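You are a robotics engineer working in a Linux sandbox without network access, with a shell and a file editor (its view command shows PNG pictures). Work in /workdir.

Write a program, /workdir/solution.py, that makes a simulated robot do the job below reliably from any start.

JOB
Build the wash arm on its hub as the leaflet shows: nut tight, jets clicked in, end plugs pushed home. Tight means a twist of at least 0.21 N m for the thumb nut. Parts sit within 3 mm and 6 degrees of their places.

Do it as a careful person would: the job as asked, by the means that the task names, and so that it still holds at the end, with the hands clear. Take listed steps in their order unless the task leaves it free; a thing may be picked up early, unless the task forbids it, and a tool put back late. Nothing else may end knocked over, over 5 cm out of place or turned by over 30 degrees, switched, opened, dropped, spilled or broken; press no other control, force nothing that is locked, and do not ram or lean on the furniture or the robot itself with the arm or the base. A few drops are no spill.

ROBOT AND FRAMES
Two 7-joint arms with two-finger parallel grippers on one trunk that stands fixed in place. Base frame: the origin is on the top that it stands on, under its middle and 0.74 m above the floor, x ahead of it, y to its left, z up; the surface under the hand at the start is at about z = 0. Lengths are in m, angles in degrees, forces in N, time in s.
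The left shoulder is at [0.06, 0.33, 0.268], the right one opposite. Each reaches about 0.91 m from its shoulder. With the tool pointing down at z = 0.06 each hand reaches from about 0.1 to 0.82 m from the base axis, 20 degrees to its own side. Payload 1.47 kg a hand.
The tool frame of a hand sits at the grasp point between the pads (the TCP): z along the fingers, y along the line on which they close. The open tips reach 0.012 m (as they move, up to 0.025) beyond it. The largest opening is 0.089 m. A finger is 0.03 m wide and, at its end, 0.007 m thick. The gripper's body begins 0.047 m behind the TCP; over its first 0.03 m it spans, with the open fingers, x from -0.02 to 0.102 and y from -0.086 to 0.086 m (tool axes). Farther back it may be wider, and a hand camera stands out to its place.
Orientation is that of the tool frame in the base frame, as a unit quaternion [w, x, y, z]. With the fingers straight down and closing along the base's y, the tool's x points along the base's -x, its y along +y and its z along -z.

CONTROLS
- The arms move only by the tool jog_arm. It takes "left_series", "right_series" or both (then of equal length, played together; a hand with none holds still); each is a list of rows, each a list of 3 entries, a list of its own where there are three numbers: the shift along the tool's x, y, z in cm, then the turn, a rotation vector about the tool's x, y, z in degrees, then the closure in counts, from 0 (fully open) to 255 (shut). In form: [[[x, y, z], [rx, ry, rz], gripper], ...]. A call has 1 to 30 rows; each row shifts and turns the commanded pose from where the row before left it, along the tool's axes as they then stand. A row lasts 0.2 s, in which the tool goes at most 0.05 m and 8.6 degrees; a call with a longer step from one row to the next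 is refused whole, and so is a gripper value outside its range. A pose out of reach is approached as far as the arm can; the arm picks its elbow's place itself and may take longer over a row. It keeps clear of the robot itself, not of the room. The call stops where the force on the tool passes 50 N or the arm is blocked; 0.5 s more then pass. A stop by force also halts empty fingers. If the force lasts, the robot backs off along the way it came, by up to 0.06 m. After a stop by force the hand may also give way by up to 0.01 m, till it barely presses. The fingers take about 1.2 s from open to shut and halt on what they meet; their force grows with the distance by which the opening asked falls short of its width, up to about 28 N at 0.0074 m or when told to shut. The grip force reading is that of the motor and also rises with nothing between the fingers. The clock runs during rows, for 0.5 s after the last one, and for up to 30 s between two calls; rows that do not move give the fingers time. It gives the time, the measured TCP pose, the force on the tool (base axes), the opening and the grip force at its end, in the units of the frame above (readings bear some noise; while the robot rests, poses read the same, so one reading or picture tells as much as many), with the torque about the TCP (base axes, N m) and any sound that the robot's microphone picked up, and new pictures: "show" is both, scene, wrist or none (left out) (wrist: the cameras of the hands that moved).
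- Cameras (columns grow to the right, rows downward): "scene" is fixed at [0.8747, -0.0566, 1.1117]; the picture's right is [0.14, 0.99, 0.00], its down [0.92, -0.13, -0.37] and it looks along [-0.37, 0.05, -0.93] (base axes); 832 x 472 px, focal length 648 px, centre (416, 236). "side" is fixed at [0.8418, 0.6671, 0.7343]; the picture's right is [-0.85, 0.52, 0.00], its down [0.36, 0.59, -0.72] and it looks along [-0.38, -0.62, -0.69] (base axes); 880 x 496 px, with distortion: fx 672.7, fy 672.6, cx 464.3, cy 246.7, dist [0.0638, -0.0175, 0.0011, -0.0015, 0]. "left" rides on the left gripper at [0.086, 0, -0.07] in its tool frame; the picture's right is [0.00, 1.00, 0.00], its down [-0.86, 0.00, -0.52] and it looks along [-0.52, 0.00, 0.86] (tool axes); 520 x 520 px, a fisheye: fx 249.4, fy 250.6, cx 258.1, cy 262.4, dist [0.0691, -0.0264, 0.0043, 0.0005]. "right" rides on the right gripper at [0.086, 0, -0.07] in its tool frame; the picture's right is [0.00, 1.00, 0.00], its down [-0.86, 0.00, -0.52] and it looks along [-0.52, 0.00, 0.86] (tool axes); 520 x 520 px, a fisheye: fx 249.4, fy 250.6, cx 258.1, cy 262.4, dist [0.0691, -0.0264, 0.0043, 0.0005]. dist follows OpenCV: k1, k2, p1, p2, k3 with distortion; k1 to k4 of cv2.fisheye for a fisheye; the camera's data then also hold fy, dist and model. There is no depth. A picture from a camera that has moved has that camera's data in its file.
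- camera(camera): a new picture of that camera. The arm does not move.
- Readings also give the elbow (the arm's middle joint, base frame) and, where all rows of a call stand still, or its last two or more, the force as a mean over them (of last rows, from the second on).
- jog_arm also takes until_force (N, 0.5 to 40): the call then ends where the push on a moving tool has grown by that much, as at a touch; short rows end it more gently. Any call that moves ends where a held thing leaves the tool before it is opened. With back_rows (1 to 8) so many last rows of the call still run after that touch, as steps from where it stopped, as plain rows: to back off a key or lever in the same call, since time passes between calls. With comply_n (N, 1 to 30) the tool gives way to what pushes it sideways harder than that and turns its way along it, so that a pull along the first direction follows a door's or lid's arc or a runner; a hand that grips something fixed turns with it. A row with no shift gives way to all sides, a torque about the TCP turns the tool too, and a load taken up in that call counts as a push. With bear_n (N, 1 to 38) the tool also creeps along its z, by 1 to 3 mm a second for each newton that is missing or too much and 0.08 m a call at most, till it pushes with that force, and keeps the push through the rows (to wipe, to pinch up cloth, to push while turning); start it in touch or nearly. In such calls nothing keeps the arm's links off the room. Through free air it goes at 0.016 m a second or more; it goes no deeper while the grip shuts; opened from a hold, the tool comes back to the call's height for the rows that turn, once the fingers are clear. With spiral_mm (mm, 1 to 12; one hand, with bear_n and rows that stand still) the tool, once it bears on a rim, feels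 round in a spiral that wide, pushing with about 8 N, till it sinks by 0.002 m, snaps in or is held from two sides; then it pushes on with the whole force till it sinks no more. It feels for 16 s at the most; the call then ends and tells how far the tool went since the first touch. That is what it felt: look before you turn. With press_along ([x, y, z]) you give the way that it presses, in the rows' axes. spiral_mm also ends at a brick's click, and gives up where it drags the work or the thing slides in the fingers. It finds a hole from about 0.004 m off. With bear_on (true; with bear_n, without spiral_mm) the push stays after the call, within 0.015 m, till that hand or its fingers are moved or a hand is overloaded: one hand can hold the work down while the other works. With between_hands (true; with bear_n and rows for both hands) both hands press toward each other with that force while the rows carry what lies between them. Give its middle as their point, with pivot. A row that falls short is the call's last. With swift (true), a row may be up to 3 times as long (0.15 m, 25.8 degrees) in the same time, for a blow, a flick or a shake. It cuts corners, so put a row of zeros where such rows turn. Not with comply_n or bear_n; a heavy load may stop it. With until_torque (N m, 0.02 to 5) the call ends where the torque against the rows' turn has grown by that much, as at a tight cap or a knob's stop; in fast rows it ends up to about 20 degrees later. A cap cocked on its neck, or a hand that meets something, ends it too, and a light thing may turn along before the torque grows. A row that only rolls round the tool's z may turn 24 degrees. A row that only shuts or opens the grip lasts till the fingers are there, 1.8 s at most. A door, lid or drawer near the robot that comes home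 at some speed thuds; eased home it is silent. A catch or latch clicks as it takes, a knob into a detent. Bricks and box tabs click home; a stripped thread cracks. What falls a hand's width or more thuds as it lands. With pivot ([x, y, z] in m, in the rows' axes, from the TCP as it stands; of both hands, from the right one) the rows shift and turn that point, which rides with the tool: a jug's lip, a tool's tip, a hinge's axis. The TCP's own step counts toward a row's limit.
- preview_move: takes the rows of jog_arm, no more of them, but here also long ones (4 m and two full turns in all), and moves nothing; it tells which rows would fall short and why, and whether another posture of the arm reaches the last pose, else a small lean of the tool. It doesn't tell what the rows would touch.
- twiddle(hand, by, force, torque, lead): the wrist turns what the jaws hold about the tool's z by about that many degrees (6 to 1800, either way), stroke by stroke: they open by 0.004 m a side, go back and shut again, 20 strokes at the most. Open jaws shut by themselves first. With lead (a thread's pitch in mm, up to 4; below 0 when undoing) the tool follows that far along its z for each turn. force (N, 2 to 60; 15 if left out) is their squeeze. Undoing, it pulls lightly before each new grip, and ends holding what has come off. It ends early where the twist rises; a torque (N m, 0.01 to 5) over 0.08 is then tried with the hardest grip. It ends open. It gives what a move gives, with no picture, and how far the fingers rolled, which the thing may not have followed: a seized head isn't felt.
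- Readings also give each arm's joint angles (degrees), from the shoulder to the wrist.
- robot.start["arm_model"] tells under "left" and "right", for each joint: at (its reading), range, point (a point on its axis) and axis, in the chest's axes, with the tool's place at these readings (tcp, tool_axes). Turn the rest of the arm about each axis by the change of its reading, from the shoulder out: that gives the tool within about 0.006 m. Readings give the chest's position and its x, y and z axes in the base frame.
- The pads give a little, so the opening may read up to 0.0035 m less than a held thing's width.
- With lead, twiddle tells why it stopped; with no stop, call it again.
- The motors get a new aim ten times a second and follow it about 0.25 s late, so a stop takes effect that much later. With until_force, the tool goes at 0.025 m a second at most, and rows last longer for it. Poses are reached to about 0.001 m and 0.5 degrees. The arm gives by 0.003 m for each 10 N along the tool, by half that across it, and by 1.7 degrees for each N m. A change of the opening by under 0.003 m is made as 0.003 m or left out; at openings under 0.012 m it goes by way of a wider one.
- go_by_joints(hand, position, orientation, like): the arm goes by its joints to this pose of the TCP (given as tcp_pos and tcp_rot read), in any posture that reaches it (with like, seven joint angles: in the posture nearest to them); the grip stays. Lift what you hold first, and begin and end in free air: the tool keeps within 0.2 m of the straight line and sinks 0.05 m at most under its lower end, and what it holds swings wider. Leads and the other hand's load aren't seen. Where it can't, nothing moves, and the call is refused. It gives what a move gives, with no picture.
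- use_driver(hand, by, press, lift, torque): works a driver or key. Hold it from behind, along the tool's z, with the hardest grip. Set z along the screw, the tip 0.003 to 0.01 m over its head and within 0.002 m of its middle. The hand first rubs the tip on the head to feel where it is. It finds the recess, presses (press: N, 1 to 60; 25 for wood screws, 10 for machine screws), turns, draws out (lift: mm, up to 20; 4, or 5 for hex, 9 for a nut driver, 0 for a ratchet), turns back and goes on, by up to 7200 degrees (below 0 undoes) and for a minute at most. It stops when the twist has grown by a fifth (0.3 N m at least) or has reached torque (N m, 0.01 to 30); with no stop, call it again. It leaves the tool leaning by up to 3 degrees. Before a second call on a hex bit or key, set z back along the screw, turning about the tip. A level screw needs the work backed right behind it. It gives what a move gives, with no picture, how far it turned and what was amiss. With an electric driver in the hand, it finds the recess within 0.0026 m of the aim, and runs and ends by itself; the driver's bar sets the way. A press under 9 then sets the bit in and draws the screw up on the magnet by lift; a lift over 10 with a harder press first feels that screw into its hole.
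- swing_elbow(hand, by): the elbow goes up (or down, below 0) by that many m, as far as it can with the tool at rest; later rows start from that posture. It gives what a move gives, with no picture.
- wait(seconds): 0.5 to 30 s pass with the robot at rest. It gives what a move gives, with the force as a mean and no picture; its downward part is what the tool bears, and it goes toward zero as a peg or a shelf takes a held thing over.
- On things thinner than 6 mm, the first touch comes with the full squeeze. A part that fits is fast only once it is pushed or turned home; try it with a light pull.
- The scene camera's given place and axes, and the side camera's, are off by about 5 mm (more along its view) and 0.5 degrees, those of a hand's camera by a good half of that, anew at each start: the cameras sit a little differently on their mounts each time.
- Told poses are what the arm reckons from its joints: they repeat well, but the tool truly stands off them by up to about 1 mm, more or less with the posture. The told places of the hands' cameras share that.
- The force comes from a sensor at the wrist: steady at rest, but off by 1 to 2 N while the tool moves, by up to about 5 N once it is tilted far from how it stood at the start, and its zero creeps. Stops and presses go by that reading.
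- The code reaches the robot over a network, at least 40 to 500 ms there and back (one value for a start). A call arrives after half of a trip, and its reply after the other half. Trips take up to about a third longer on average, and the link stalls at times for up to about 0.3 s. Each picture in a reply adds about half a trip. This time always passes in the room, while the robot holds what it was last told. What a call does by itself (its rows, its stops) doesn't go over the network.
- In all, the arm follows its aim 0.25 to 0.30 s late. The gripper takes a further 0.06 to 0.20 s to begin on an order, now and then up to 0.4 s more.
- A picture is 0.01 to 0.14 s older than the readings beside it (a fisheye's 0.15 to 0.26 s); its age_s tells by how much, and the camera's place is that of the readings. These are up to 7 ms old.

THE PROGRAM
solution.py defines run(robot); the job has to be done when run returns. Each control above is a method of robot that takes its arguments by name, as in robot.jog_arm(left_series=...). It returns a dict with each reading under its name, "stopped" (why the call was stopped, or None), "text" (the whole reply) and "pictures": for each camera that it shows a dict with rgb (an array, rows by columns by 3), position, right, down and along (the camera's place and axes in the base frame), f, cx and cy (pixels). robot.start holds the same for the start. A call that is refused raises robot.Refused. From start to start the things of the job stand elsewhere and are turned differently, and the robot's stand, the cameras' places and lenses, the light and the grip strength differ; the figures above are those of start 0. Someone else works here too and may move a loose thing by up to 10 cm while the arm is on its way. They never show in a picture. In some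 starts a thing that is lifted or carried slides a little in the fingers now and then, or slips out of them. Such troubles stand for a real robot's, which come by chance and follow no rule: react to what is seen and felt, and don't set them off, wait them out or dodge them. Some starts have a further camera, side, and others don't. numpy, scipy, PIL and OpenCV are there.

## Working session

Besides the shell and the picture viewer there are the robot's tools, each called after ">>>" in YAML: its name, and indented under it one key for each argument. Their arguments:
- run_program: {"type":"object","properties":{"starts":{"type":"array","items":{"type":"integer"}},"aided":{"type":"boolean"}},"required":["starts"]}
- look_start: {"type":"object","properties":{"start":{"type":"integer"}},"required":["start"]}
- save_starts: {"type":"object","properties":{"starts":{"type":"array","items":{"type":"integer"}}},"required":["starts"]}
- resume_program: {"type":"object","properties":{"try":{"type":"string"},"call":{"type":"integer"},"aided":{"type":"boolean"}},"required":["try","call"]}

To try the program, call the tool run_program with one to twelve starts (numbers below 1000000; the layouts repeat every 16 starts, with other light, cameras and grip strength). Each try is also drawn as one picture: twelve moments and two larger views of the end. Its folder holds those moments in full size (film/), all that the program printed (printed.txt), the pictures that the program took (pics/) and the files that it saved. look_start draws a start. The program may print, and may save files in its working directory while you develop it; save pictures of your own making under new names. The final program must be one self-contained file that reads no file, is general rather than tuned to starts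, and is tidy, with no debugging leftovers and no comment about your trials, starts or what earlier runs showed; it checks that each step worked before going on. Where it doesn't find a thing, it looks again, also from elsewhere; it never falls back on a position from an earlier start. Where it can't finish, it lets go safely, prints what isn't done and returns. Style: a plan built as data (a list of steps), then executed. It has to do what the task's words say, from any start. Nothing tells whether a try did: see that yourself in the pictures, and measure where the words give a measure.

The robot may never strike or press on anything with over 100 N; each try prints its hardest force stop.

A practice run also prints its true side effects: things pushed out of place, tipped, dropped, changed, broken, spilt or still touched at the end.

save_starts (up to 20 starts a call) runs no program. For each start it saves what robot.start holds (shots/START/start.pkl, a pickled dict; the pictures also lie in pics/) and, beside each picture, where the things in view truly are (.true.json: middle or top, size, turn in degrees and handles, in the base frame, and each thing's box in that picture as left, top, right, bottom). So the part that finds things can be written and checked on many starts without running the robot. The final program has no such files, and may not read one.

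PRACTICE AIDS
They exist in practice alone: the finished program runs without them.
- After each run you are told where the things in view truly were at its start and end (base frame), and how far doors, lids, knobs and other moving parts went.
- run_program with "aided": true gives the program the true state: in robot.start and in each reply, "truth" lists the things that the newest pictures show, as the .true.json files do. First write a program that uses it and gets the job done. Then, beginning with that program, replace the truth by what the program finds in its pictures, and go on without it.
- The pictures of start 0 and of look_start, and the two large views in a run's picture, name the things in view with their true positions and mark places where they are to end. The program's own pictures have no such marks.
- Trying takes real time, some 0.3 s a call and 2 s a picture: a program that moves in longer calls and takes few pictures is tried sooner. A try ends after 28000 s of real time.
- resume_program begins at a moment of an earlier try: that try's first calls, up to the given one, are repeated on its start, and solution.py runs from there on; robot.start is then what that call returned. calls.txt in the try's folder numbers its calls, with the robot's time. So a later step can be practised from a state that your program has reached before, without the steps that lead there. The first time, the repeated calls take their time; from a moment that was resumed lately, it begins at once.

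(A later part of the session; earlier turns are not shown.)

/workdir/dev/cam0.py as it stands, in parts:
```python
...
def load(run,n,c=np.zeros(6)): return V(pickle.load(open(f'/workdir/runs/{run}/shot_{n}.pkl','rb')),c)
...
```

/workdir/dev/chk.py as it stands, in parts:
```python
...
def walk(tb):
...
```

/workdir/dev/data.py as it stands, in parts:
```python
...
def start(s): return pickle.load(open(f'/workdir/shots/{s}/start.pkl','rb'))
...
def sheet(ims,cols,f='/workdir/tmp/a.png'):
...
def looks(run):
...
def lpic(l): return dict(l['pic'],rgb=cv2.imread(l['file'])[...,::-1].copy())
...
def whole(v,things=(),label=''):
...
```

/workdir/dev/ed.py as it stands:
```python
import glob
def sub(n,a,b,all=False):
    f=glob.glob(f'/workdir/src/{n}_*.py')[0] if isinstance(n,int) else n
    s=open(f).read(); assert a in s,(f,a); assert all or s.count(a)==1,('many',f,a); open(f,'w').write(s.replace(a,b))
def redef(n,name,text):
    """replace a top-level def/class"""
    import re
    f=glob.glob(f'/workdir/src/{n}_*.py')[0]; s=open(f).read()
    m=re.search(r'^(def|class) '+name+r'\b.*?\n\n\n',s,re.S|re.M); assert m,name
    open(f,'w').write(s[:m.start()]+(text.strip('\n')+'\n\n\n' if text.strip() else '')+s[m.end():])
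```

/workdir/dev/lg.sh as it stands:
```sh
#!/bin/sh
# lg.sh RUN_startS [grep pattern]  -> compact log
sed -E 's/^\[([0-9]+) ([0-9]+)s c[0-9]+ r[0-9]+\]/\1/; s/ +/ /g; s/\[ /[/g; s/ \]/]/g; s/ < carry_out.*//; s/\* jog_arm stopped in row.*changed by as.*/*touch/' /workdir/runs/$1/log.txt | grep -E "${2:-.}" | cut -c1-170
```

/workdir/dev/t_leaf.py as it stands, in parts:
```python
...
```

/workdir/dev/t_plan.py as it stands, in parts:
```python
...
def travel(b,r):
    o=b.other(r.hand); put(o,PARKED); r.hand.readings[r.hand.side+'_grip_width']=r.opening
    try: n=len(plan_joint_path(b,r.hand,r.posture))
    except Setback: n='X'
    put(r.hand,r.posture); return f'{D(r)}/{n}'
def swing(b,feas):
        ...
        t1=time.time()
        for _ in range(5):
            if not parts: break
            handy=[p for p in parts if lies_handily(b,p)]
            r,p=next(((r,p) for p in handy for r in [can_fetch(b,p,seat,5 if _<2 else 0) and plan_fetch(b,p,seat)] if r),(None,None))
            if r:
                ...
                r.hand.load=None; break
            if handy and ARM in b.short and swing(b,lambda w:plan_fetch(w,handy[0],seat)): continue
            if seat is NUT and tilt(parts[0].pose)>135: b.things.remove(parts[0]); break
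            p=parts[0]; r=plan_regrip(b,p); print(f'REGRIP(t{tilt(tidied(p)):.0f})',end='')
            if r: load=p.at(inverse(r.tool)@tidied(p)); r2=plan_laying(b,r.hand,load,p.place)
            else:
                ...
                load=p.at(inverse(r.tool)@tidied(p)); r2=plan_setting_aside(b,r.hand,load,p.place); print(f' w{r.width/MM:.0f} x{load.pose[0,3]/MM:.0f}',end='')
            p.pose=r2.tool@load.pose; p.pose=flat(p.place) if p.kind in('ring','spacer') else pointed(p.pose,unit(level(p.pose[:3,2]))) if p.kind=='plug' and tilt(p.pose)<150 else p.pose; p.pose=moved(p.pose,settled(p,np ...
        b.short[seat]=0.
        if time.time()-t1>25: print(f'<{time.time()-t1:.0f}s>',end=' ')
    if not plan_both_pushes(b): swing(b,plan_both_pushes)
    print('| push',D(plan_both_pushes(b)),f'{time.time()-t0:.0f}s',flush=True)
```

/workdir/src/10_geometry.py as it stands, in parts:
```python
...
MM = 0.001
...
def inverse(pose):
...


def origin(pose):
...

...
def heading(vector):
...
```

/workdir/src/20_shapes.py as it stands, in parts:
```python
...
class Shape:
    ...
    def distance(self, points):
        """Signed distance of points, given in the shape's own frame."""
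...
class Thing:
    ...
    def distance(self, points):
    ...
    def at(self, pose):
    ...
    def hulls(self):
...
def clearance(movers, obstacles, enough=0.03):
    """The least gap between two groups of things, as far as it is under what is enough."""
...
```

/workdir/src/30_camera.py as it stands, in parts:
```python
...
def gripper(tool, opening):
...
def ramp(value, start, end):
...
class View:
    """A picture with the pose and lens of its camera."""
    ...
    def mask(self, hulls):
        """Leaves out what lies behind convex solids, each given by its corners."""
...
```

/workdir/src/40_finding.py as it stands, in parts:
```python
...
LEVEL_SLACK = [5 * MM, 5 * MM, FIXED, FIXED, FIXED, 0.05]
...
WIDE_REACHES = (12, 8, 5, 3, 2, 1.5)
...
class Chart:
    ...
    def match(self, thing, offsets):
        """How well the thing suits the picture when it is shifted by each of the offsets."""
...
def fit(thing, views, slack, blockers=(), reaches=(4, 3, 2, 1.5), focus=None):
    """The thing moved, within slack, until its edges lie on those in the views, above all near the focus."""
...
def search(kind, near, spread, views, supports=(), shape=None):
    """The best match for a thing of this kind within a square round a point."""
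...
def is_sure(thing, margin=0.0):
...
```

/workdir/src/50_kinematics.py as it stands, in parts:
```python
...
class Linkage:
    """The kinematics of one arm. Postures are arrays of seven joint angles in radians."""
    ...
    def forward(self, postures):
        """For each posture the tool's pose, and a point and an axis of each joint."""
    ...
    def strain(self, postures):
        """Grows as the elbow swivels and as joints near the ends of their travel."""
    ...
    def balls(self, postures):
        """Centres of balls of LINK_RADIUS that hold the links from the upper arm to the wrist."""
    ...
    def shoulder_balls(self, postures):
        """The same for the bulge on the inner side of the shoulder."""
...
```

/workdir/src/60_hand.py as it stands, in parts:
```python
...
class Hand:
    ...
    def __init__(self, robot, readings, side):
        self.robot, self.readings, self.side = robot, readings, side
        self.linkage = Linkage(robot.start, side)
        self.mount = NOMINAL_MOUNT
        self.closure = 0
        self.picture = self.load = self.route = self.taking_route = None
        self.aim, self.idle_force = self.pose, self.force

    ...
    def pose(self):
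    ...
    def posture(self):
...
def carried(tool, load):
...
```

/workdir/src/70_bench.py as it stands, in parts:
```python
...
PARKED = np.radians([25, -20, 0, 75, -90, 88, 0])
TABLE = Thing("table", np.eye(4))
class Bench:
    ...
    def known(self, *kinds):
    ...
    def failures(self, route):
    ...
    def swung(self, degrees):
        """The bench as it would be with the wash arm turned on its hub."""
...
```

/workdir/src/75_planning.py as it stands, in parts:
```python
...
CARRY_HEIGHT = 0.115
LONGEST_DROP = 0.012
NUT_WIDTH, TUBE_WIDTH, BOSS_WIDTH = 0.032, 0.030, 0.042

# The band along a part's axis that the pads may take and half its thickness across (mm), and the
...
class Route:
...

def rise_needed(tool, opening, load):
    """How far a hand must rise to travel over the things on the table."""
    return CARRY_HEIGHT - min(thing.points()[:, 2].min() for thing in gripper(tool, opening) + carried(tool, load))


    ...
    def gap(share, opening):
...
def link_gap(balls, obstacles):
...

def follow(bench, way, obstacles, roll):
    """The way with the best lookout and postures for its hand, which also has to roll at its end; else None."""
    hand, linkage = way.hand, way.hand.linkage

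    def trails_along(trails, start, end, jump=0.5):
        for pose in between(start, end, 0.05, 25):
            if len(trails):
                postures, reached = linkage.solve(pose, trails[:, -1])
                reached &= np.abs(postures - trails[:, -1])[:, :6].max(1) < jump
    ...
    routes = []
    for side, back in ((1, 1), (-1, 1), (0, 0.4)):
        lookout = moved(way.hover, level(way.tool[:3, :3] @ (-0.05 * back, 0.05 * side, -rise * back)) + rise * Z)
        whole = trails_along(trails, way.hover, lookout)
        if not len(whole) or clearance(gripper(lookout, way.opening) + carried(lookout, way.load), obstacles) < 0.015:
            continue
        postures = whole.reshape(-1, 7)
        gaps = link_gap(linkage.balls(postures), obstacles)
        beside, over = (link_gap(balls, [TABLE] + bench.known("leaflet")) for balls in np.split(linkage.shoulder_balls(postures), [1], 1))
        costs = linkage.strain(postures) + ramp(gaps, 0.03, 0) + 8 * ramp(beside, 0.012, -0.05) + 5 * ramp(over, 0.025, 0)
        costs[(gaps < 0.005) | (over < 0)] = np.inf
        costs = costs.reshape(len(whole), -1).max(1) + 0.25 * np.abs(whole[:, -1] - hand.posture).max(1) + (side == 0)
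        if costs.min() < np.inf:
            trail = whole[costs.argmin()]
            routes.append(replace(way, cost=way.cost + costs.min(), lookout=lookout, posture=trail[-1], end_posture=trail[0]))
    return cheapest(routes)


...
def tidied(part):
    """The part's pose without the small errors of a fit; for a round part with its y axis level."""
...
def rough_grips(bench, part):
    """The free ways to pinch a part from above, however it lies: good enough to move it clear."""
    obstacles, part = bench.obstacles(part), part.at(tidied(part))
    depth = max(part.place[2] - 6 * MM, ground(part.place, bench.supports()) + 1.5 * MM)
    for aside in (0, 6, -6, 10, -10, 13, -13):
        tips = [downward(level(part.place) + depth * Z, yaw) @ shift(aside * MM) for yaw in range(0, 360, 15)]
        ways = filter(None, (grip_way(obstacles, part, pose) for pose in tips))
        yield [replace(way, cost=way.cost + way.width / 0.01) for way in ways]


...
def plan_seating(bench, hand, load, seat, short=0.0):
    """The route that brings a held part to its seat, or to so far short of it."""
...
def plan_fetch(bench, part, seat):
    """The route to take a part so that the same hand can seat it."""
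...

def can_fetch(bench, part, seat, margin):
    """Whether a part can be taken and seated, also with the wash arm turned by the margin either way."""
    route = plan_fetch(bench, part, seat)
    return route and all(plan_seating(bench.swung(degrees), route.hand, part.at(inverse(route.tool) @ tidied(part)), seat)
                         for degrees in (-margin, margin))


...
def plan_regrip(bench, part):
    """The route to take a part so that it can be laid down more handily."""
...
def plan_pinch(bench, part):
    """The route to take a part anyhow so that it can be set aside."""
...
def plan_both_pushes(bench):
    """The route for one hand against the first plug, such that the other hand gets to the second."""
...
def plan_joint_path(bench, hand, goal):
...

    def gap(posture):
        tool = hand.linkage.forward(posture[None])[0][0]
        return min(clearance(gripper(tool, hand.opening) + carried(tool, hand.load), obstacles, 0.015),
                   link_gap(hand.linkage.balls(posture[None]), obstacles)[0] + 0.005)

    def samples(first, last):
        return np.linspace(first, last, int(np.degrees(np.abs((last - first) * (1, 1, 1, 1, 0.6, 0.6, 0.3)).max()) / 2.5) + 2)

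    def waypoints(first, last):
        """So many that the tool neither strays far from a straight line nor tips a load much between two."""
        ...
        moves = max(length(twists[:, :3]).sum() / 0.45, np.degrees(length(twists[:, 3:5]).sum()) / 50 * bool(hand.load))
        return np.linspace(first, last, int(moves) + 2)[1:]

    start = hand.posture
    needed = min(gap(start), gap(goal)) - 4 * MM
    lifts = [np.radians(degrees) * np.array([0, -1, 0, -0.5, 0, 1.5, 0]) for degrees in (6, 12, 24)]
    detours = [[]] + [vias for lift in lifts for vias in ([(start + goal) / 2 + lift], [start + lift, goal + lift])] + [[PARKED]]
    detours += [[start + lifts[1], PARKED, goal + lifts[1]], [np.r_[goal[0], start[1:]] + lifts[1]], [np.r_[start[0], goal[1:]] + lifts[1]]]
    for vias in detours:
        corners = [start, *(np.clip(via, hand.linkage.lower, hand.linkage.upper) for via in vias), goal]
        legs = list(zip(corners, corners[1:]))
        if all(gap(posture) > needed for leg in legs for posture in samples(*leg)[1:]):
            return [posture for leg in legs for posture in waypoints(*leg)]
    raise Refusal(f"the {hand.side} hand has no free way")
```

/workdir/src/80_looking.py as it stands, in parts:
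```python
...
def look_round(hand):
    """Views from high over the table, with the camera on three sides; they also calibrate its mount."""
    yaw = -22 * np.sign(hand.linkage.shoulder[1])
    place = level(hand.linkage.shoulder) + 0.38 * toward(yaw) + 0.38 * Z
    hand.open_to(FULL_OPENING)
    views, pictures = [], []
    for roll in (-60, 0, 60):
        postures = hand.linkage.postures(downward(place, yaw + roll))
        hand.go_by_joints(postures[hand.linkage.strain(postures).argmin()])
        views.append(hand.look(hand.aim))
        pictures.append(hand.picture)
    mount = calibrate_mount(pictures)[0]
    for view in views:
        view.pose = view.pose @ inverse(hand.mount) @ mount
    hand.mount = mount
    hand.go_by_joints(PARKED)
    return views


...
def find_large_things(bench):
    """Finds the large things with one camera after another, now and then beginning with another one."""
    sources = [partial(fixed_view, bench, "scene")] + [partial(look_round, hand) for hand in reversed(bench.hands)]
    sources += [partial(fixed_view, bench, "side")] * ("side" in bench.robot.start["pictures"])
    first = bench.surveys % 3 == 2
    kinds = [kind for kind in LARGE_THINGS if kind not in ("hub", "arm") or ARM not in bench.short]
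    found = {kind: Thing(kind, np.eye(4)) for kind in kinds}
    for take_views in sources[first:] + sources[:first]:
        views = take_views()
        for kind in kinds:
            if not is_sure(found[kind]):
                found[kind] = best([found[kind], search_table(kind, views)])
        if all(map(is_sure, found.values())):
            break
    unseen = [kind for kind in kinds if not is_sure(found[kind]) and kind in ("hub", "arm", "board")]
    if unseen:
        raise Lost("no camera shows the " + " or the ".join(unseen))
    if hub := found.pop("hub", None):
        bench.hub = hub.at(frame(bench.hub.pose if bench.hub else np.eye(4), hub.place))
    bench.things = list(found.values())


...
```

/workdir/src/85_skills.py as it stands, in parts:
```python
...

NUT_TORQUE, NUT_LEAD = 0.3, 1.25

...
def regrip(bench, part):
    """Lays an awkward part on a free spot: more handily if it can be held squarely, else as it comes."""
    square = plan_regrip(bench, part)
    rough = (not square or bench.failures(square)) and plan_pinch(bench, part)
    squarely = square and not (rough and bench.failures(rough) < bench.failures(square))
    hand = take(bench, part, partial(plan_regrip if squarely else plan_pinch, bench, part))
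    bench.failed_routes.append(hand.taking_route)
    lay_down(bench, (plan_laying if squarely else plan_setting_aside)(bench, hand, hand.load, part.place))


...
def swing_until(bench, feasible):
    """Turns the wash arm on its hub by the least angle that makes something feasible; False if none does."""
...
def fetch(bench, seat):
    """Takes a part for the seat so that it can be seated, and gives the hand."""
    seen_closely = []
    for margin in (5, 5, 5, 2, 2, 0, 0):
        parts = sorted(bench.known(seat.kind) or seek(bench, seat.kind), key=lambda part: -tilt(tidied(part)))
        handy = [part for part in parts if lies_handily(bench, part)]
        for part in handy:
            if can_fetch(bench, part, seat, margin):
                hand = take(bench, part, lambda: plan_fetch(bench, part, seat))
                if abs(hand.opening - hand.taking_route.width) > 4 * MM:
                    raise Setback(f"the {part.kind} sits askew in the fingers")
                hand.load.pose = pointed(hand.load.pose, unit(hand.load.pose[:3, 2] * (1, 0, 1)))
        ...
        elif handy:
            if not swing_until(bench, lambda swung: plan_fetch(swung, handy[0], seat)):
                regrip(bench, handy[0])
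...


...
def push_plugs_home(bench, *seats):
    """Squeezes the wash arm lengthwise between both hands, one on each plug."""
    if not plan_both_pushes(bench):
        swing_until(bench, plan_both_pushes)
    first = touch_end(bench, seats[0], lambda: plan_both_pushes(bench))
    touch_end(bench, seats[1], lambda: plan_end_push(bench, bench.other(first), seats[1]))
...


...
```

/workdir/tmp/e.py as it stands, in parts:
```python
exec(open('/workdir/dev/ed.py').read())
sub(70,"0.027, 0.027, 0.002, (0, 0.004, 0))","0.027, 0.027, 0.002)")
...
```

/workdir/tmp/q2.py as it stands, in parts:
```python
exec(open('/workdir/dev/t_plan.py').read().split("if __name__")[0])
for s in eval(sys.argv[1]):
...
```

View /workdir/tmp/a.png

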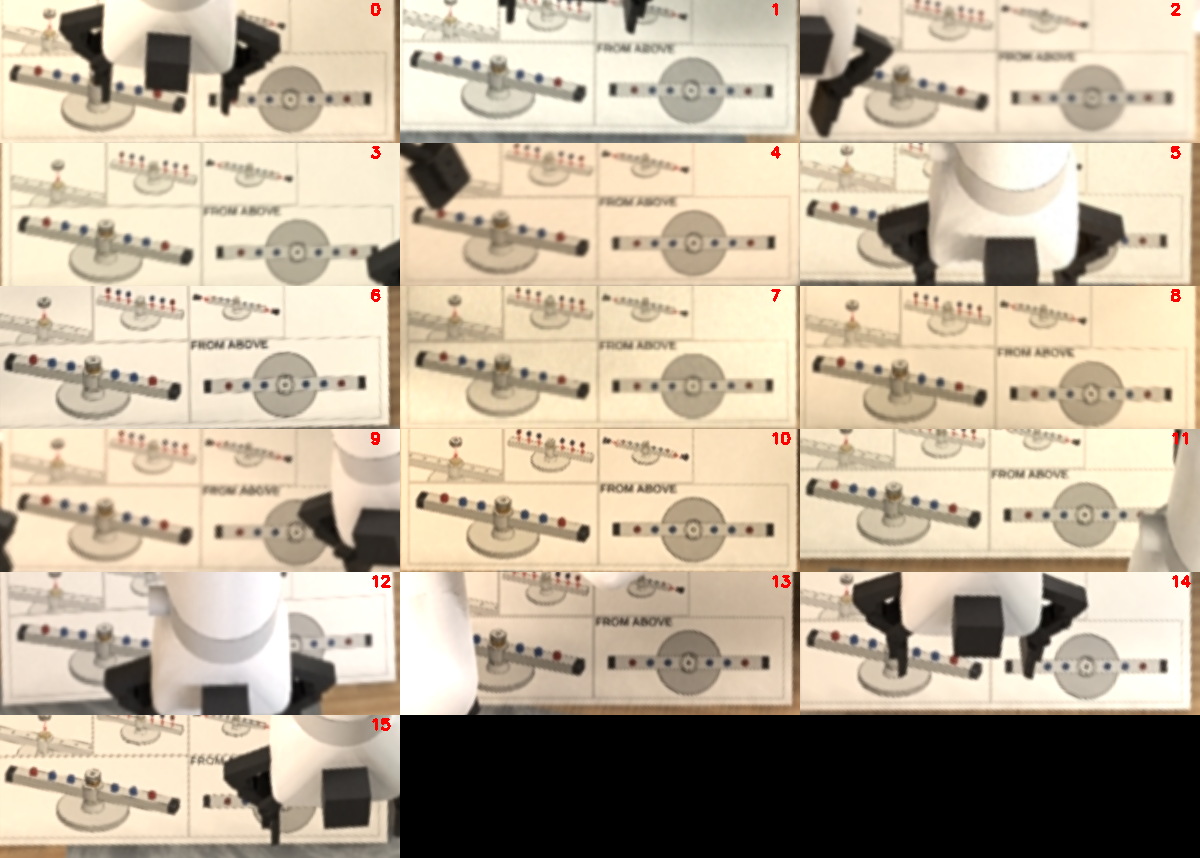

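```bash
cd /workdir && export OMP_NUM_THREADS=1 OPENBLAS_NUM_THREADS=1; grep -h twiddle runs/027_start{66,69,70,79}/full.txt | sed -E 's/ +/ /g; s/\{.*\} //; s/ E \[.* q \[[^]]*\]//' | cut -c1-260; cat > tmp/v.py <<'E'
import sys; sys.argv=['x','[15]']
s=open('/workdir/dev/t_plan.py').read().replace("except Setback: n='X'","except Setback: n='X'; print('\\nX',r.hand.side,np.degrees(r.hand.posture).round(),np.degrees(r.posture).round(),origin(r.lookout))")
exec(s)
E
python3 tmp/v.py | grep ^X; cat src/50_kinematics.py; python3 dev/t_leaf.py '027_*' | cut -c1-150 | tail -20; grep -c -i 'leant' runs/027*/full.txt
```

```text
140 l twiddle [ 539.4 -129.8 114.1] fingers rolled: 990.0 | strokes: 7
141 l twiddle [ 539.2 -129.4 111.4] fingers rolled: 910.0 | strokes: 6
142 l twiddle [ 538.8 -129.9 111.1] fingers rolled: 297.0 | strokes: 4 | stopped: the twist at the wrist rose to the torque asked for
129 l twiddle [452.2 -71. 114.5] fingers rolled: 950.0 | strokes: 6
130 l twiddle [451.6 -70.9 111.7] fingers rolled: 920.0 | strokes: 6
131 l twiddle [451.3 -71.4 109.8] fingers rolled: 297.0 | strokes: 4 | stopped: the twist at the wrist rose to the torque asked for
141 l twiddle [454.8 -7.2 114.2] fingers rolled: 970.0 | strokes: 6
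142 l twiddle [455. -7. 110.5] fingers rolled: 930.0 | strokes: 6
143 l twiddle [455.4 -7. 109. ] fingers rolled: 274.0 | strokes: 4 | stopped: the twist at the wrist rose to the torque asked for
136 r twiddle [ 402.2 -489.1 113.8] fingers rolled: 1040.0 | strokes: 7
137 r twiddle [ 402.5 -489. 110.9] fingers rolled: 900.0 | strokes: 6
138 r twiddle [ 402. -489.4 110. ] fingers rolled: 247.0 | strokes: 4 | stopped: the twist at the wrist rose to the torque asked for
X right [ -8.  -8.  -5. 141.  -1.  47. -39.] [ -7. -65. 107. 167.   4.  79. 118.] [ 0.23 -0.34  0.17]
X right [ -7. -65. 107. 167.   4.  79. 118.] [ 13. -12.   4. 145.   1.  46. 109.] [ 0.41 -0.22  0.14]
# ---------------------------------------------------------------- an arm's joints

class Linkage:
    """The kinematics of one arm. Postures are arrays of seven joint angles in radians."""

    def __init__(self, start, side):
        model = start["arm_model"][side]
        chest = frame(np.transpose(start["chest axes"]), start["chest position"])
        self.rest = np.radians(model["at"])
        self.points = apply(chest, model["point"])
        self.axes = unit(np.array(model["axis"]) @ chest[:3, :3].T)
        self.tool = chest @ frame(Rotation.from_matrix(np.transpose(model["tool_axes"])).as_matrix(), model["tcp"])
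        self.lower, self.upper = np.radians(np.add(model["range"], (8, -8))).T
        self.lower[3] = np.radians(40)
        self.shoulder = self.points[0]

    def forward(self, postures):
        """For each posture the tool's pose, and a point and an axis of each joint."""
        carried = np.tile(np.eye(4), (len(postures), 1, 1))
        points, axes = [], []
        for angle, point, axis in zip((postures - self.rest).T, self.points, self.axes):
            points.append(carried[:, :3, :3] @ point + origin(carried))
            axes.append(carried[:, :3, :3] @ axis)
            joint = np.tile(np.eye(4), (len(postures), 1, 1))
            joint[:, :3, :3] = Rotation.from_rotvec(angle[:, None] * axis).as_matrix()
            joint[:, :3, 3] = point - joint[:, :3, :3] @ point
            carried = carried @ joint
        return carried @ self.tool, np.stack(points, 1), np.stack(axes, 1)

    def solve(self, pose, postures, ease=0.0, rounds=6):
        """Each posture led to the pose, easing back to its third joint's angle; and which of them got there."""
        relaxed = postures * np.eye(7)[2]
        for remaining in reversed(range(rounds)):
            tools, points, axes = self.forward(postures)
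            spin = Rotation.from_matrix(pose[:3, :3] @ tools[:, :3, :3].transpose(0, 2, 1)).as_rotvec()
            error = np.c_[origin(pose) - origin(tools), 0.2 * spin]
            slopes = np.concatenate([np.cross(axes, origin(tools)[:, None] - points), 0.2 * axes], -1)
            drift = ease * (remaining > 5) * (relaxed - postures) * (0, 0, 1, 0, 0.05, 0, 0.03)
            wanted = error - np.einsum("nji,nj->ni", slopes, drift)
            gram = slopes.transpose(0, 2, 1) @ slopes + 1e-4 * np.eye(6)
            step = drift + (slopes @ np.linalg.solve(gram, wanted[..., None]))[..., 0]
            step /= np.maximum(1, np.abs(step).max(1, keepdims=True) / 0.5)
            postures = np.clip(postures + step, self.lower, self.upper)
        return postures, length(error) < 0.5 * MM

    def postures(self, pose):
        """The distinct postures that reach a pose."""
        if length(apply(pose, -0.247 * Z) - self.shoulder) > 0.72:
            return np.zeros((0, 7))
        swing = heading(apply(pose, -0.247 * Z) - self.shoulder) * self.axes[0, 2]
        wrists = ((0, 70), (0, -50), (90, 80), (-90, 80), (90, -60), (-90, -60))
        seeds = [(swing + swivel, 10, -swivel, 80, *wrist, spin)
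                 for swivel, wrist, spin in product((0, 30, 55), wrists, (-110, 0, 110))]
        postures, reached = self.solve(pose, np.radians(seeds), ease=0.3, rounds=28)
        postures = postures[reached]
        return postures[np.unique(np.round(4 * postures), axis=0, return_index=True)[1]]

    def strain(self, postures):
        """Grows as the elbow swivels and as joints near the ends of their travel."""
        travel = (2 * postures - self.lower - self.upper) / (self.upper - self.lower)
        return (travel ** 4).sum(-1) + 0.3 * np.abs(postures[..., 2])

    def balls(self, postures):
        """Centres of balls of LINK_RADIUS that hold the links from the upper arm to the wrist."""
        _, points, axes = self.forward(postures)
        shoulder, _, bend, elbow, wrist, _, flange = points.transpose(1, 0, 2)
        forearm = wrist + 0.7 * axes[:, 4] * ((elbow - wrist) * axes[:, 4]).sum(-1, keepdims=True)
        balls = [*np.linspace(shoulder, bend, 6)[3:], elbow, *np.linspace(forearm, wrist, 5), flange]
        balls += [points[:, joint] + side * bulge * axes[:, joint] for joint, bulge in ((3, 0.06), (5, 0.035)) for side in (-1, 1)]
        return np.stack(balls, 1)

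    def shoulder_balls(self, postures):
        """The same for the bulge on the inner side of the shoulder."""
        _, points, axes = self.forward(postures)
        inward, along = self.axes[0, 2] * axes[:, 1], unit(points[:, 2] - self.shoulder)
        bulge = ((0.072, 0), (0.072, 0.04), (0.066, 0.08), (0.045, 0.125))
        return np.stack([self.shoulder + aside * inward + rise * along for aside, rise in bulge], 1)


LINK_RADIUS = 0.06


def downward(place, yaw, pitch=0.0):
    """A tool pose with the fingers down and the camera toward yaw; pitch lifts the camera's side."""
    return flat(place, yaw) @ turn(X, 180) @ turn(Y, pitch)


027_start66 [ 0.2  -0.02  0.14] -5 [(11, [0.184, -0.017], 84.0), (396, [0.197, -0.007], 86.0)]
     4/b0@385r(-51,65,44) 22/b0@577r(21,1,-18) 22/b0@622r(21,-14,5) 25/b0@82l(-31,31,-4)
027_start69 [ 0.23 -0.01  0.14] -1 [(3, [0.205, -0.008], 90.0), (308, [0.208, -0.013], 90.0)]
     27/b1@345l(-17,61,40) 29/b1@259l(-12,52,27) 32/b1@458r(7,30,0) 33/b1@468r(7,29,0)
027_start70 [0.15 0.   0.14] -1 [(3, [0.165, 0.018], 90.0), (124, [0.174, -0.002], 90.0), (430, [0.162, 0.003], 89.0), (436, [0.16, 0.002], 89.0), (43
     7/b0@109l(-41,51,-9) 13/b0@106l(23,-34,-26) 14/b0@52r(26,-7,-36) 15/b0@99l(25,-19,-34)
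027_start72 [0.22 0.01 0.14] 8 [(10, [0.2, 0.011], 99.0)]
     22/b0@565l(4,-8,-5) 24/b0@21l(6,0,-4) 27/b0@301l(9,6,3) 29/b2@172l(40,46,-36)
027_start74 [ 0.14 -0.68  0.14] 5 [(38, [0.109, -0.676], 95.0)]
     54/b4@788r(70,-53,-70) 61/b3@250r(87,-41,-83) 64/b4@209r(-57,66,6) 88/b4@257r(-54,52,0)
027_start75 [ 0.13 -0.62  0.14] 4 [(3, [0.095, -0.615], 94.0)]
     48/b4@210r(-70,61,5) 61/b3@182r(-67,56,1) 86/b0@63r(-53,32,-2) 95/b0@43r(-37,8,-3)
027_start78 [ 0.19 -0.03  0.14] 1 [(11, [0.159, -0.009], 91.0)]
     13/b0@517r(9,-37,-10) 18/b0@486r(13,-34,-10) 18/b0@496r(13,-34,-10) 27/b1@108l(10,46,2)
027_start79 [ 0.17 -0.64  0.14] -3 [(3, [0.154, -0.641], 87.0)]
     54/b4@581r(80,-61,-88) 74/b3@473r(-39,37,2) 74/b3@484r(-39,37,2) 80/b0@632r(-50,-2,9)
runs/027_start66/full.txt:1
runs/027_start69/full.txt:1
runs/027_start70/full.txt:1
runs/027_start72/full.txt:0
runs/027_start74/full.txt:0
runs/027_start75/full.txt:0
runs/027_start78/full.txt:0
runs/027_start79/full.txt:0
```

```bash
cd /workdir && export OMP_NUM_THREADS=1 OPENBLAS_NUM_THREADS=1; cat dev/t_leaf.py; grep -h -i -B1 'leant' runs/027*/full.txt | sed -E 's/ +/ /g' | cut -c1-380; python3 dev/t_leaf.py '027_start70'; python3 dev/t_leaf.py '022_*' | cut -c1-230
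```

```text
exec(open('/workdir/dev/data.py').read())
import re
for d in sorted(sum((glob.glob('/workdir/runs/'+g) for g in sys.argv[1:]),[])):
    D=pickle.load(open(d+'/looks.pkl','rb'))['looks']; s=int(d.split('start')[1])%16
    K={h:Linkage(start(s),h) for h in('left','right')}
    leaf=[Thing(*t) for l in D for t in l['state']['things'] if t[0]=='leaflet'][0]
    T=[(l['call'],t['centre'][:2],t['yaw']) for l in D for t in l['truth'] if 'leaflet' in t['name']]
    ch=[T[0]]+[b for a,b in zip(T,T[1:]) if a[1:]!=b[1:]]
    G=[]
    for m in re.finditer(r'\[(\d+) .*route (\w+) .*q\[(.*)\]',open(d+'/log.txt').read()):
        q=np.radians([list(map(float,m[3].split()))]); k=K[m[2]]
        g=(leaf.distance(np.concatenate([k.shoulder_balls(q),k.balls(q)[:,:1]],1))[0]-.06)/MM
        G.append((round(g.min()),int(g.argmin()),int(m[1]),m[2][0],m[3].split()[:3]))
    print(d[-11:],np.round(leaf.place,3),f'{heading(leaf.pose[:3,0]):.0f}',ch[:5]); print('    ',*[f'{g[0]}/b{g[1]}@{g[2]}{g[3]}({",".join(g[4])})' for g in sorted(G)[:4]])
388 r go_by_joints {} [ 530.1 -171.8 145.2] E [-0. -0.3 0.1] 0.2 F [ 0.2 -0.2 -0.9] q [-13 46 19 78 28 101 -34] 
389 r go_by_joints {} [ 544.1 -231. 142.4] E [0.3 0.6 0.8] 0.2 F [ 0.5 0.2 -0.7] q [-32 55 32 79 30 102 -79] the right upper arm leant on something, up to 5 N
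--
306 l jog_arm {'left_series': 1} [ 547. -154.7 101.5] E [-0.6 -0.2 -0.3] 0.3 F [-0.3 -0.1 0.5] q [ 20 63 7 75 88 83 -138] 
307 l jog_arm {'left_series': 6, 'until_force': 3} [ 548.3 -154.7 84.6] E [ 0.7 -0.2 6.8] 0.0 F [-0.3 -1. 1.7] q [ 20 65 7 73 87 83 -138] the left upper arm leant on something, up to 20 N | stopped in row 6 (left hand): the force on the tool changed by as much as was asked; the commanded pose now lies on the row's line, as far along as the tool got
--
110 l jog_arm {'left_series': 1} [419.9 413.6 160. ] E [-0.1 0.3 0. ] 0.2 F [ 0.2 -0.7 0.1] q [ 23 -17 -35 143 -12 52 -3] 
111 l go_by_joints {} [698.3 529.8 305.7] E [-0. 0.1 -0.1] 0.2 F [ 0.5 -0.4 -0.5] q [-11 16 -20 108 -78 -17 18] the left upper arm leant on something, up to 8 N
027_start70 [0.15 0.   0.14] -1 [(3, [0.165, 0.018], 90.0), (124, [0.174, -0.002], 90.0), (430, [0.162, 0.003], 89.0), (436, [0.16, 0.002], 89.0), (438, [0.16, 0.002], 88.0)]
     7/b0@109l(-41,51,-9) 13/b0@106l(23,-34,-26) 14/b0@52r(26,-7,-36) 15/b0@99l(25,-19,-34)
022_start48 [ 0.19 -0.03  0.14] 7 [(2, [0.181, -0.032], 96.0), (254, [0.183, -0.034], 97.0)]
     0/b3@270l(55,69,-28) 13/b0@47r(-9,-6,0) 20/b0@213r(-3,3,-6) 21/b2@241r(14,40,-3)
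022_start49 [ 0.22 -0.03  0.14] 4 [(3, [0.203, -0.02], 95.0)]
     14/b2@592r(7,49,1) 15/b3@667r(21,56,-27) 19/b1@250r(-6,35,-2) 22/b1@382r(-6,31,-1)
022_start51 [ 0.12 -0.66  0.14] -12 [(39, [0.097, -0.661], 77.0)]
     58/b4@357r(-42,63,12) 66/b2@385r(-67,35,-1) 77/b1@725r(-71,15,-2) 86/b4@561r(-29,55,2)
022_start52 [ 0.21 -0.04  0.14] -0 [(2, [0.183, -0.044], 90.0)]
     12/b1@304r(7,27,-7) 28/b0@51r(14,2,3) 43/b0@216l(-17,-5,-4) 44/b0@232l(-14,0,2)
022_start55 [0.17 0.01 0.14] -1 [(2, [0.159, 0.016], 89.0), (206, [0.166, -0.005], 89.0)]
     -10/b1@215l(14,52,-29) 9/b0@318l(12,-16,-40) 9/b0@344l(12,-76,-50) 9/b0@358l(12,-76,-50)
022_start57 [0.19 0.01 0.14] 3 [(11, [0.175, -0.002], 93.0)]
     12/b0@309l(10,17,-2) 15/b0@331l(13,16,-1) 15/b2@102l(35,45,-30) 16/b0@168l(14,-6,-3)
022_start60 [0.21 0.01 0.14] 2 [(10, [0.187, 0.016], 92.0), (408, [0.188, 0.016], 91.0)]
     7/b1@291l(6,47,2) 11/b1@86l(-8,26,-34) 12/b0@78l(-7,-21,-7) 12/b0@268l(-7,6,-2)
022_start61 [ 0.12 -0.63  0.14] 10 [(2, [0.105, -0.634], 99.0)]
     56/b4@270r(-74,63,3) 83/b0@213r(57,35,-78) 87/b0@262r(53,29,-70) 100/b0@222r(37,53,-37)
```

```bash
cd /workdir && export OMP_NUM_THREADS=1 OPENBLAS_NUM_THREADS=1 && dev/lg.sh 027_start69 '^(29[5-9]|30[0-7]) route'; grep -E '^(30[0-7]) ' runs/027_start69/full.txt | sed -E 's/ +/ /g; s/\{.*\} //; s/ E \[.* q / /' | cut -c1-120;  dev/lg.sh 027_start66 '^(38[0-9]) route'; grep -E '^(38[4-9]|39[0-4]) ' runs/027_start66/full.txt | sed -E 's/ +/ /g; s/\{.*\} //; s/ E \[.* q / /' | cut -c1-120; grep -E '^(11[0-6]) ' runs/027_start70/full.txt | sed -E 's/ +/ /g; s/\{.*\} //; s/ E \[.* q / /' | cut -c1-120; cat > dev/t_leaf2.py <<'E'
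exec(open('/workdir/dev/data.py').read())
import re
for d in sorted(sum((glob.glob('/workdir/runs/'+g) for g in sys.argv[1:]),[])):
    D=pickle.load(open(d+'/looks.pkl','rb'))['looks']; s=int(d.split('start')[1])%16
    K={h[0]:Linkage(start(s),h) for h in('left','right')}
    est=[Thing(*t) for l in D for t in l['state']['things'] if t[0]=='leaflet'][0]
    true=[Thing(*t) for t in pickle.load(open(f'/workdir/tmp/world{s}.pkl','rb')) if t[0]=='leaflet'][0]
    G=[]
    if os.path.exists(d+'/full.txt'):
      last={}
      for l in open(d+'/full.txt'):
        m=re.match(r'(\d+) (\w) .* q \[(.*?)\]',l); q=np.radians(list(map(float,m[3].split()))); Q=np.linspace(last.get(m[2],q),q,8); last[m[2]]=q; k=K[m[2]]
        g=(true.distance(np.concatenate([k.shoulder_balls(Q),k.balls(Q)[:,:2]],1))-.06).min(0)/MM
        G.append((round(g.min()),int(g.argmin()),int(m[1]),m[2],'leant' in l))
    print(d[-11:],'err',((est.place-true.place)/MM).round(),f'{heading(est.pose[:3,0])-heading(true.pose[:3,0]):.0f} s{est.score:.2f}',*[f'{g[0]}/b{g[1]}@{g[2]}{g[3]}{"!"*g[4]}' for g in sorted(G)[:3]+[g for g in G if g[4]]])
E
python3 dev/t_leaf2.py '018_*' '022_*' '027_*'
```

```text
300 route left [541.9 -150.4 84.5] z[-0.3 -0.9 0.] cam-20 w16 o20 cost4.1 q[15 44 2 96 86 91 -140]
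300 l jog_arm [673.2 131.5 143.3] [ 16 39 3 76 -2 66 -66] 
301 l go_by_joints [537.4 15.1 100.3] [ 14 42 4 86 41 78 -103] 
302 l go_by_joints [518.2 -70.4 169.1] [ 14 44 4 96 86 90 -140] 
303 l jog_arm [518.3 -70.1 168.9] [ 14 44 4 96 85 90 -140] 
304 l jog_arm [ 542.5 -149.2 101.5] [ 19 61 7 77 88 83 -138] 
305 l jog_arm [ 543.5 -149.1 101.9] [ 19 62 7 77 88 83 -138] 
306 l jog_arm [ 547. -154.7 101.5] [ 20 63 7 75 88 83 -138] 
307 l jog_arm [ 548.3 -154.7 84.6] [ 20 65 7 73 87 83 -138] the left upper arm leant on something, up to 20 N | stopped 
385 route right [488.9 -263.2 85.2] z[-0.3 0.9 -0.] cam109 w16 o30 cost3.1 q[-51 65 44 79 32 103 -125]
384 r jog_arm [525.1 60.7 26.1] [ 62 44 -27 92 24 49 145] 
385 r jog_arm [524.4 60.5 140.7] [ 64 34 -30 89 19 62 149] 
386 r go_by_joints [523.1 -31.2 128. ] [ 35 36 -12 83 22 82 80] 
387 r go_by_joints [ 517.5 -115.4 180.2] [ 6 37 7 78 26 100 12] 
388 r go_by_joints [ 530.1 -171.8 145.2] [-13 46 19 78 28 101 -34] 
389 r go_by_joints [ 544.1 -231. 142.4] [-32 55 32 79 30 102 -79] the right upper arm leant on something, up to 5 N
390 r go_by_joints [ 558.2 -309.8 169. ] [ -51 64 44 79 32 103 -125] 
391 r jog_arm [ 558.3 -309.4 168.7] [ -51 64 44 79 32 103 -125] 
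392 r go_by_joints [ 525.4 -359.2 167.6] [ -22 27 6 94 24 91 -120] 
393 r go_by_joints [ 476.9 -456.2 339.4] [ 4 -10 -30 110 17 80 -116] 
394 r go_by_joints [ 414.9 -514.2 327.5] [ 34 -47 -68 126 8 68 -110] 
110 l jog_arm [419.9 413.6 160. ] [ 23 -17 -35 143 -12 52 -3] 
111 l go_by_joints [698.3 529.8 305.7] [-11 16 -20 108 -78 -17 18] the left upper arm leant on something, up to 8 N
112 l go_by_joints [455.2 547. 142.1] [ -39 51 -12 73 -140 -87 38] 
113 l jog_arm [456.1 546.9 142.4] [ -39 51 -12 73 -141 -87 39] 
114 l jog_arm [522.2 464.3 57.9] [ -30 58 -10 73 -135 -76 42] 
115 l jog_arm [522.1 464.4 57.9] [ -30 58 -10 73 -135 -76 42] 
116 l jog_arm [526.3 442.8 30.8] [ -28 60 -9 76 -134 -72 41] 
/018_start0 err [ 2. -7.  3.] -0 s1.34
/018_start1 err [-14.  -8.   3.] -1 s1.38
018_start12 err [-20. -13.   3.] 3 s0.83
018_start13 err [-6. -8.  3.] -0 s1.41
/018_start3 err [11.  1.  3.] 0 s1.19
/018_start4 err [ 7. -4.  3.] 0 s1.26
/018_start7 err [5. 0. 3.] 3 s0.74
/018_start9 err [3. 4. 3.] -0 s1.14
022_start48 err [-8.  1.  3.] 1 s1.53
022_start49 err [-5. -8.  3.] -1 s1.35
022_start51 err [3. 4. 3.] 1 s1.29
022_start52 err [2. 4. 3.] -0 s1.68
022_start55 err [-5. -4.  3.] -0 s1.63
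022_start57 err [-6.  8.  3.] 0 s1.31
022_start60 err [-12.  -9.   3.] 4 s1.36
022_start61 err [-4.  4.  3.] 1 s1.29
027_start66 err [-5.  0.  3.] 1 s1.30 -12/b0@389r! -12/b0@392r -12/b0@393r -12/b0@389r!
027_start69 err [ 2. -5.  3.] -1 s1.13 12/b2@307l! 12/b2@308l 12/b2@311l 12/b2@307l!
027_start70 err [-31. -17.   3.] -1 s1.32 -18/b0@112l -18/b0@116l -18/b0@117l -12/b0@111l!
027_start72 err [ 0. -9.  3.] -1 s1.24 17/b2@188l 17/b2@189l 17/b2@190l
027_start74 err [10. -2.  3.] 0 s1.33 62/b3@251r 62/b3@252r 63/b3@253r
027_start75 err [ 18. -11.   3.] 0 s1.34 59/b4@213r 59/b4@214r 59/b4@215r
027_start78 err [ 11. -19.   3.] 0 s1.43 8/b0@104l 8/b0@105l 8/b0@106l
027_start79 err [-1.  5.  3.] -0 s1.29 59/b4@583r 59/b4@584r 59/b4@585r
```

```bash
cd /workdir && export OMP_NUM_THREADS=1 OPENBLAS_NUM_THREADS=1 && grep -n -A36 '^def fit(' src/30_camera.py; grep -n 'SLACK =\|REACHES =' src/*.py; cat > tmp/v.py <<'E'
exec(open('/workdir/dev/data.py').read())
ims=[]
for d in sorted(glob.glob('/workdir/runs/02[27]_*')):
    D=pickle.load(open(d+'/looks.pkl','rb'))['looks']; s=int(d.split('start')[1])%16
    sums={int(cv2.imread(f).sum()):f for f in sorted(glob.glob(d+'/pics/*.png'))[:16]}
    est=[Thing(*t) for l in D for t in l['state']['things'] if t[0]=='leaflet'][0]
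    true=[Thing(*t) for t in pickle.load(open(f'/workdir/tmp/world{s}.pkl','rb')) if t[0]=='leaflet'][0]
    M=D[12]['state']['mounts']; V=[]
    for l in D[:6]:
        l['file']=sums[l['sum']]; v=View(lpic(l),l['tool']@M[l['side']=='right']); v.mask(gripper(l['tool'],l['opening'])[0].hulls()); V.append(v)
    t=time.time(); a=fit(est,V,LEVEL_SLACK,reaches=WIDE_REACHES); b=search('leaflet',est.place,.05,V)
    print(d[-11:],*[f'{((x.place-true.place)/MM).round()[:2]} {heading(x.pose[:3,0])-heading(true.pose[:3,0]):.0f} s{x.score:.2f} |' for x in(est,a,b)],f'{time.time()-t:.0f}s')
    if s==6: ims=[cv2.resize(whole(v,[b]),(390,390),interpolation=cv2.INTER_AREA) for v in V]
sheet(ims,3)
E
python3 tmp/v.py
```

```text
src/40_finding.py:5:LEVEL_SLACK = [5 * MM, 5 * MM, FIXED, FIXED, FIXED, 0.05]
src/40_finding.py:6:RESTING_SLACK = [3 * MM, 3 * MM, 0.2 * MM, FIXED, FIXED, 0.2]
src/40_finding.py:7:FREE_SLACK = [3 * MM, 3 * MM, 0.6 * MM, 0.2, 0.2, 0.2]
src/40_finding.py:8:SHIFT_SLACK = [3 * MM, 3 * MM, 0.2 * MM, FIXED, FIXED, FIXED]
src/40_finding.py:9:WIDE_REACHES = (12, 8, 5, 3, 2, 1.5)
022_start48 [-8.  1.] 1 s1.53 | [ 0. -1.] 0 s0.82 | [ 0. -1.] 0 s1.23 | 2s
022_start49 [-5. -8.] -1 s1.35 | [1. 0.] -1 s0.74 | [1. 0.] -0 s1.10 | 2s
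022_start51 [3. 4.] 1 s1.29 | [-1.  5.] -0 s0.69 | [-1.  6.] 0 s1.05 | 1s
022_start52 [2. 4.] -0 s1.68 | [1. 1.] 0 s0.82 | [1. 1.] 0 s1.23 | 2s
022_start55 [-5. -4.] -0 s1.63 | [ 1. -0.] -0 s0.72 | [ 1. -0.] -0 s1.10 | 2s
022_start57 [-6.  8.] 0 s1.31 | [-2.  1.] 0 s0.74 | [-2.  1.] 0 s1.16 | 2s
022_start60 [-12.  -9.] 4 s1.36 | [-15.  -5.] 4 s0.76 | [-15.  -5.] 4 s1.16 | 2s
022_start61 [-4.  4.] 1 s1.29 | [2. 2.] 0 s0.82 | [2. 3.] 0 s1.09 | 1s
027_start66 [-5.  0.] 1 s1.30 | [2. 2.] 0 s0.71 | [2. 2.] 0 s1.09 | 2s
027_start69 [ 2. -5.] -1 s1.13 | [0. 1.] -1 s0.73 | [0. 1.] -1 s1.10 | 2s
027_start70 [-31. -17.] -1 s1.32 | [-33.  -4.] 3 s0.27 | [ 2. -2.] 0 s1.16 | 2s
027_start72 [ 0. -9.] -1 s1.24 | [3. 2.] -0 s0.64 | [3. 2.] -0 s1.00 | 2s
027_start74 [10. -2.] 0 s1.33 | [-1.  1.] -0 s0.87 | [-1. -1.] -0 s1.07 | 1s
027_start75 [ 18. -11.] 0 s1.34 | [4. 0.] 0 s0.63 | [ 3. -0.] -0 s0.94 | 1s
027_start78 [ 11. -19.] 0 s1.43 | [1. 0.] 0 s0.81 | [1. 0.] 0 s1.18 | 2s
027_start79 [-1.  5.] -0 s1.29 | [-0.  1.] -0 s0.81 | [-0.  3.] -0 s1.06 | 1s
```

```bash
cd /workdir && export OMP_NUM_THREADS=1 OPENBLAS_NUM_THREADS=1 && python3 - <<'E'
exec(open('dev/ed.py').read())
sub(60,"""        self.closure = 0
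""","""        self.closure = 0
        self.overviews = []
""")
sub(80,"""    hand.mount = mount
""","""    hand.mount, hand.overviews = mount, views
""")
sub(80,"""    if hub := found.pop("hub", None):""","""    leaflet = search("leaflet", found["leaflet"].place, 0.05, [view for hand in bench.hands for view in hand.overviews])
    if is_sure(leaflet, 0.25):
        found["leaflet"] = leaflet
    if hub := found.pop("hub", None):""")
sub(75,'''def follow(''','''def shoulder_gaps(bench, linkage, postures):
    """The gaps to the leaflet of the shoulder as it turns to each posture, and of the upper arm over it."""
    leaflet = [TABLE] + bench.known("leaflet")
    beside = [link_gap(linkage.shoulder_balls(PARKED + share * (postures - PARKED))[:, :1], leaflet) for share in (0.4, 0.7, 1)]
    return np.min(beside, axis=0), link_gap(linkage.shoulder_balls(postures)[:, 1:], leaflet) - 0.012


def follow(''')
sub(75,'''        beside, over = (link_gap(balls, [TABLE] + bench.known("leaflet")) for balls in np.split(linkage.shoulder_balls(postures), [1], 1))
        costs = linkage.strain(postures) + ramp(gaps, 0.03, 0) + 8 * ramp(beside, 0.012, -0.05) + 5 * ramp(over, 0.025, 0)
        costs[(gaps < 0.005) | (over < 0)] = np.inf''','''        beside, over = shoulder_gaps(bench, linkage, postures)
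        costs = linkage.strain(postures) + ramp(gaps, 0.03, 0) + 8 * ramp(beside, 0.008, -0.03) + 5 * ramp(over, 0.015, -0.005)
        costs[(gaps < 0.005) | (over < -0.008) | (beside < -0.03)] = np.inf''')
sub(75,'''LONGEST_DROP = 0.012
''','''LONGEST_DROP = 0.012
FAIR_COST = 6.0
''')
sub(75,"cost=way.cost + way.width / 0.01)","cost=way.cost + (way.width - 0.016) / 0.01)")
sub(75,'''    def gap(posture):
        tool = hand.linkage.forward(posture[None])[0][0]
        return min(clearance(gripper(tool, hand.opening) + carried(tool, hand.load), obstacles, 0.015),
                   link_gap(hand.linkage.balls(posture[None]), obstacles)[0] + 0.005)
''','''    def gap(posture):
        tool = hand.linkage.forward(posture[None])[0][0]
        return min(clearance(gripper(tool, hand.opening) + carried(tool, hand.load), obstacles, 0.015),
                   link_gap(hand.linkage.balls(posture[None]), obstacles)[0] + 0.005)

    def brushing(legs):
        over = shoulder_gaps(bench, hand.linkage, np.vstack([samples(*leg) for leg in legs]))[1]
        return round(max(5 * MM - over.min(), 0) / (4 * MM))
''')
sub(75,'''    for vias in detours:
        corners = [start, *(np.clip(via, hand.linkage.lower, hand.linkage.upper) for via in vias), goal]
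        legs = list(zip(corners, corners[1:]))
        if all''','''    paths = [[start, *(np.clip(via, hand.linkage.lower, hand.linkage.upper) for via in vias), goal] for vias in detours]
    for legs in sorted((list(zip(corners, corners[1:])) for corners in paths), key=brushing):
        if all''')
redef(75,'can_fetch','''
def can_fetch(bench, part, seat, care):
    """Whether a part can be taken and seated; with care up to 1, also at a fair cost and with the wash arm a little astray."""
    route = plan_fetch(bench, part, seat)
    if not route or route.cost * care > FAIR_COST:
        return False
    load = part.at(inverse(route.tool) @ tidied(part))
    return all(plan_seating(bench.swung(degrees * care), route.hand, load, seat) for degrees in (-5, 5))
''')
sub(85,"    for margin in (5, 5, 5, 2, 2, 0, 0):","    for care in (1, 1, 1, 1, 0.6, 0.6, 0, 0):")
sub(85,"can_fetch(bench, part, seat, margin)","can_fetch(bench, part, seat, care)")
sub(85,"lambda swung: plan_fetch(swung, handy[0], seat)):","lambda swung: is_fair(plan_fetch(swung, handy[0], seat), care)):")
sub(75,"    if not route or route.cost * care > FAIR_COST:","    if not is_fair(route, care):")
sub(75,'''def rise_needed(''','''def is_fair(route, care=1.0):
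    return bool(route and route.cost * care < FAIR_COST)


def rise_needed(''')
sub(85,'''    square = plan_regrip(bench, part)
    rough = (not square or bench.failures(square)) and plan_pinch(bench, part)
    squarely = square and not (rough and bench.failures(rough) < bench.failures(square))
''','''    def doubt(route):
        return bench.failures(route) + (not is_fair(route)) / 2 if route else np.inf

    squarely = doubt(plan_regrip(bench, part)) <= doubt(plan_pinch(bench, part))
''')
sub(85,'''    if not plan_both_pushes(bench):
        swing_until(bench, plan_both_pushes)
''','''    for care in (1, 0):
        if is_fair(plan_both_pushes(bench), care) or swing_until(bench, lambda swung: is_fair(plan_both_pushes(swung), care)):
            break
''')
sub(85,"NUT_TORQUE, NUT_LEAD = 0.3, 1.25","NUT_TORQUE, NUT_LEAD = 0.33, 1.25")
f='dev/t_plan.py'
sub(f,"for _ in range(5):","for care in (1,1,1,.6,.6,0,0):")
sub(f,"can_fetch(b,p,seat,5 if _<2 else 0)","can_fetch(b,p,seat,care)")
sub(f,"lambda w:plan_fetch(w,handy[0],seat))","lambda w:is_fair(plan_fetch(w,handy[0],seat),care))")
sub(f,"            if r: load=p","            if r and (is_fair(r) or not is_fair(plan_pinch(b,p))): load=p")
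sub(f,"if not plan_both_pushes(b): swing(b,plan_both_pushes)","any(is_fair(plan_both_pushes(b),c) or swing(b,lambda w:is_fair(plan_both_pushes(w),c)) for c in(1,0))")
sub(f,"print(' ',end='')","print(D(r),end=' ')")
E
python3 dev/chk.py; cat > dev/plan16.sh <<'E'
cd /workdir; export OMP_NUM_THREADS=1 OPENBLAS_NUM_THREADS=1
timeout 2400 python3 dev/t_plan.py "${1:-[0,2,4,6,8,10,12,14]}" > tmp/o1.txt 2>&1 &
timeout 2400 python3 dev/t_plan.py "${2:-[11,1,3,5,7,9,13,15]}" > tmp/o2.txt 2>&1; wait
cat tmp/o1.txt tmp/o2.txt | sed -E 's/\| (rin|blu|red|spa|nut) t0 [lr][0-3][0-9.]+\/[0-9] [lr][0-9.]+\/[0-9] //g; s/\/[0-9]//g; s/ t90//g; s/REGRIP/RG/g; s/ x-?23//g'
E
sh dev/plan16.sh '[0,2,6,14]' '[5,7,8,12]'
```

```text
lines 2283 longest 144
Still running in the background as job /tmp/bash_jobs.1000/185af60f4bf6 (pid 9901).
```

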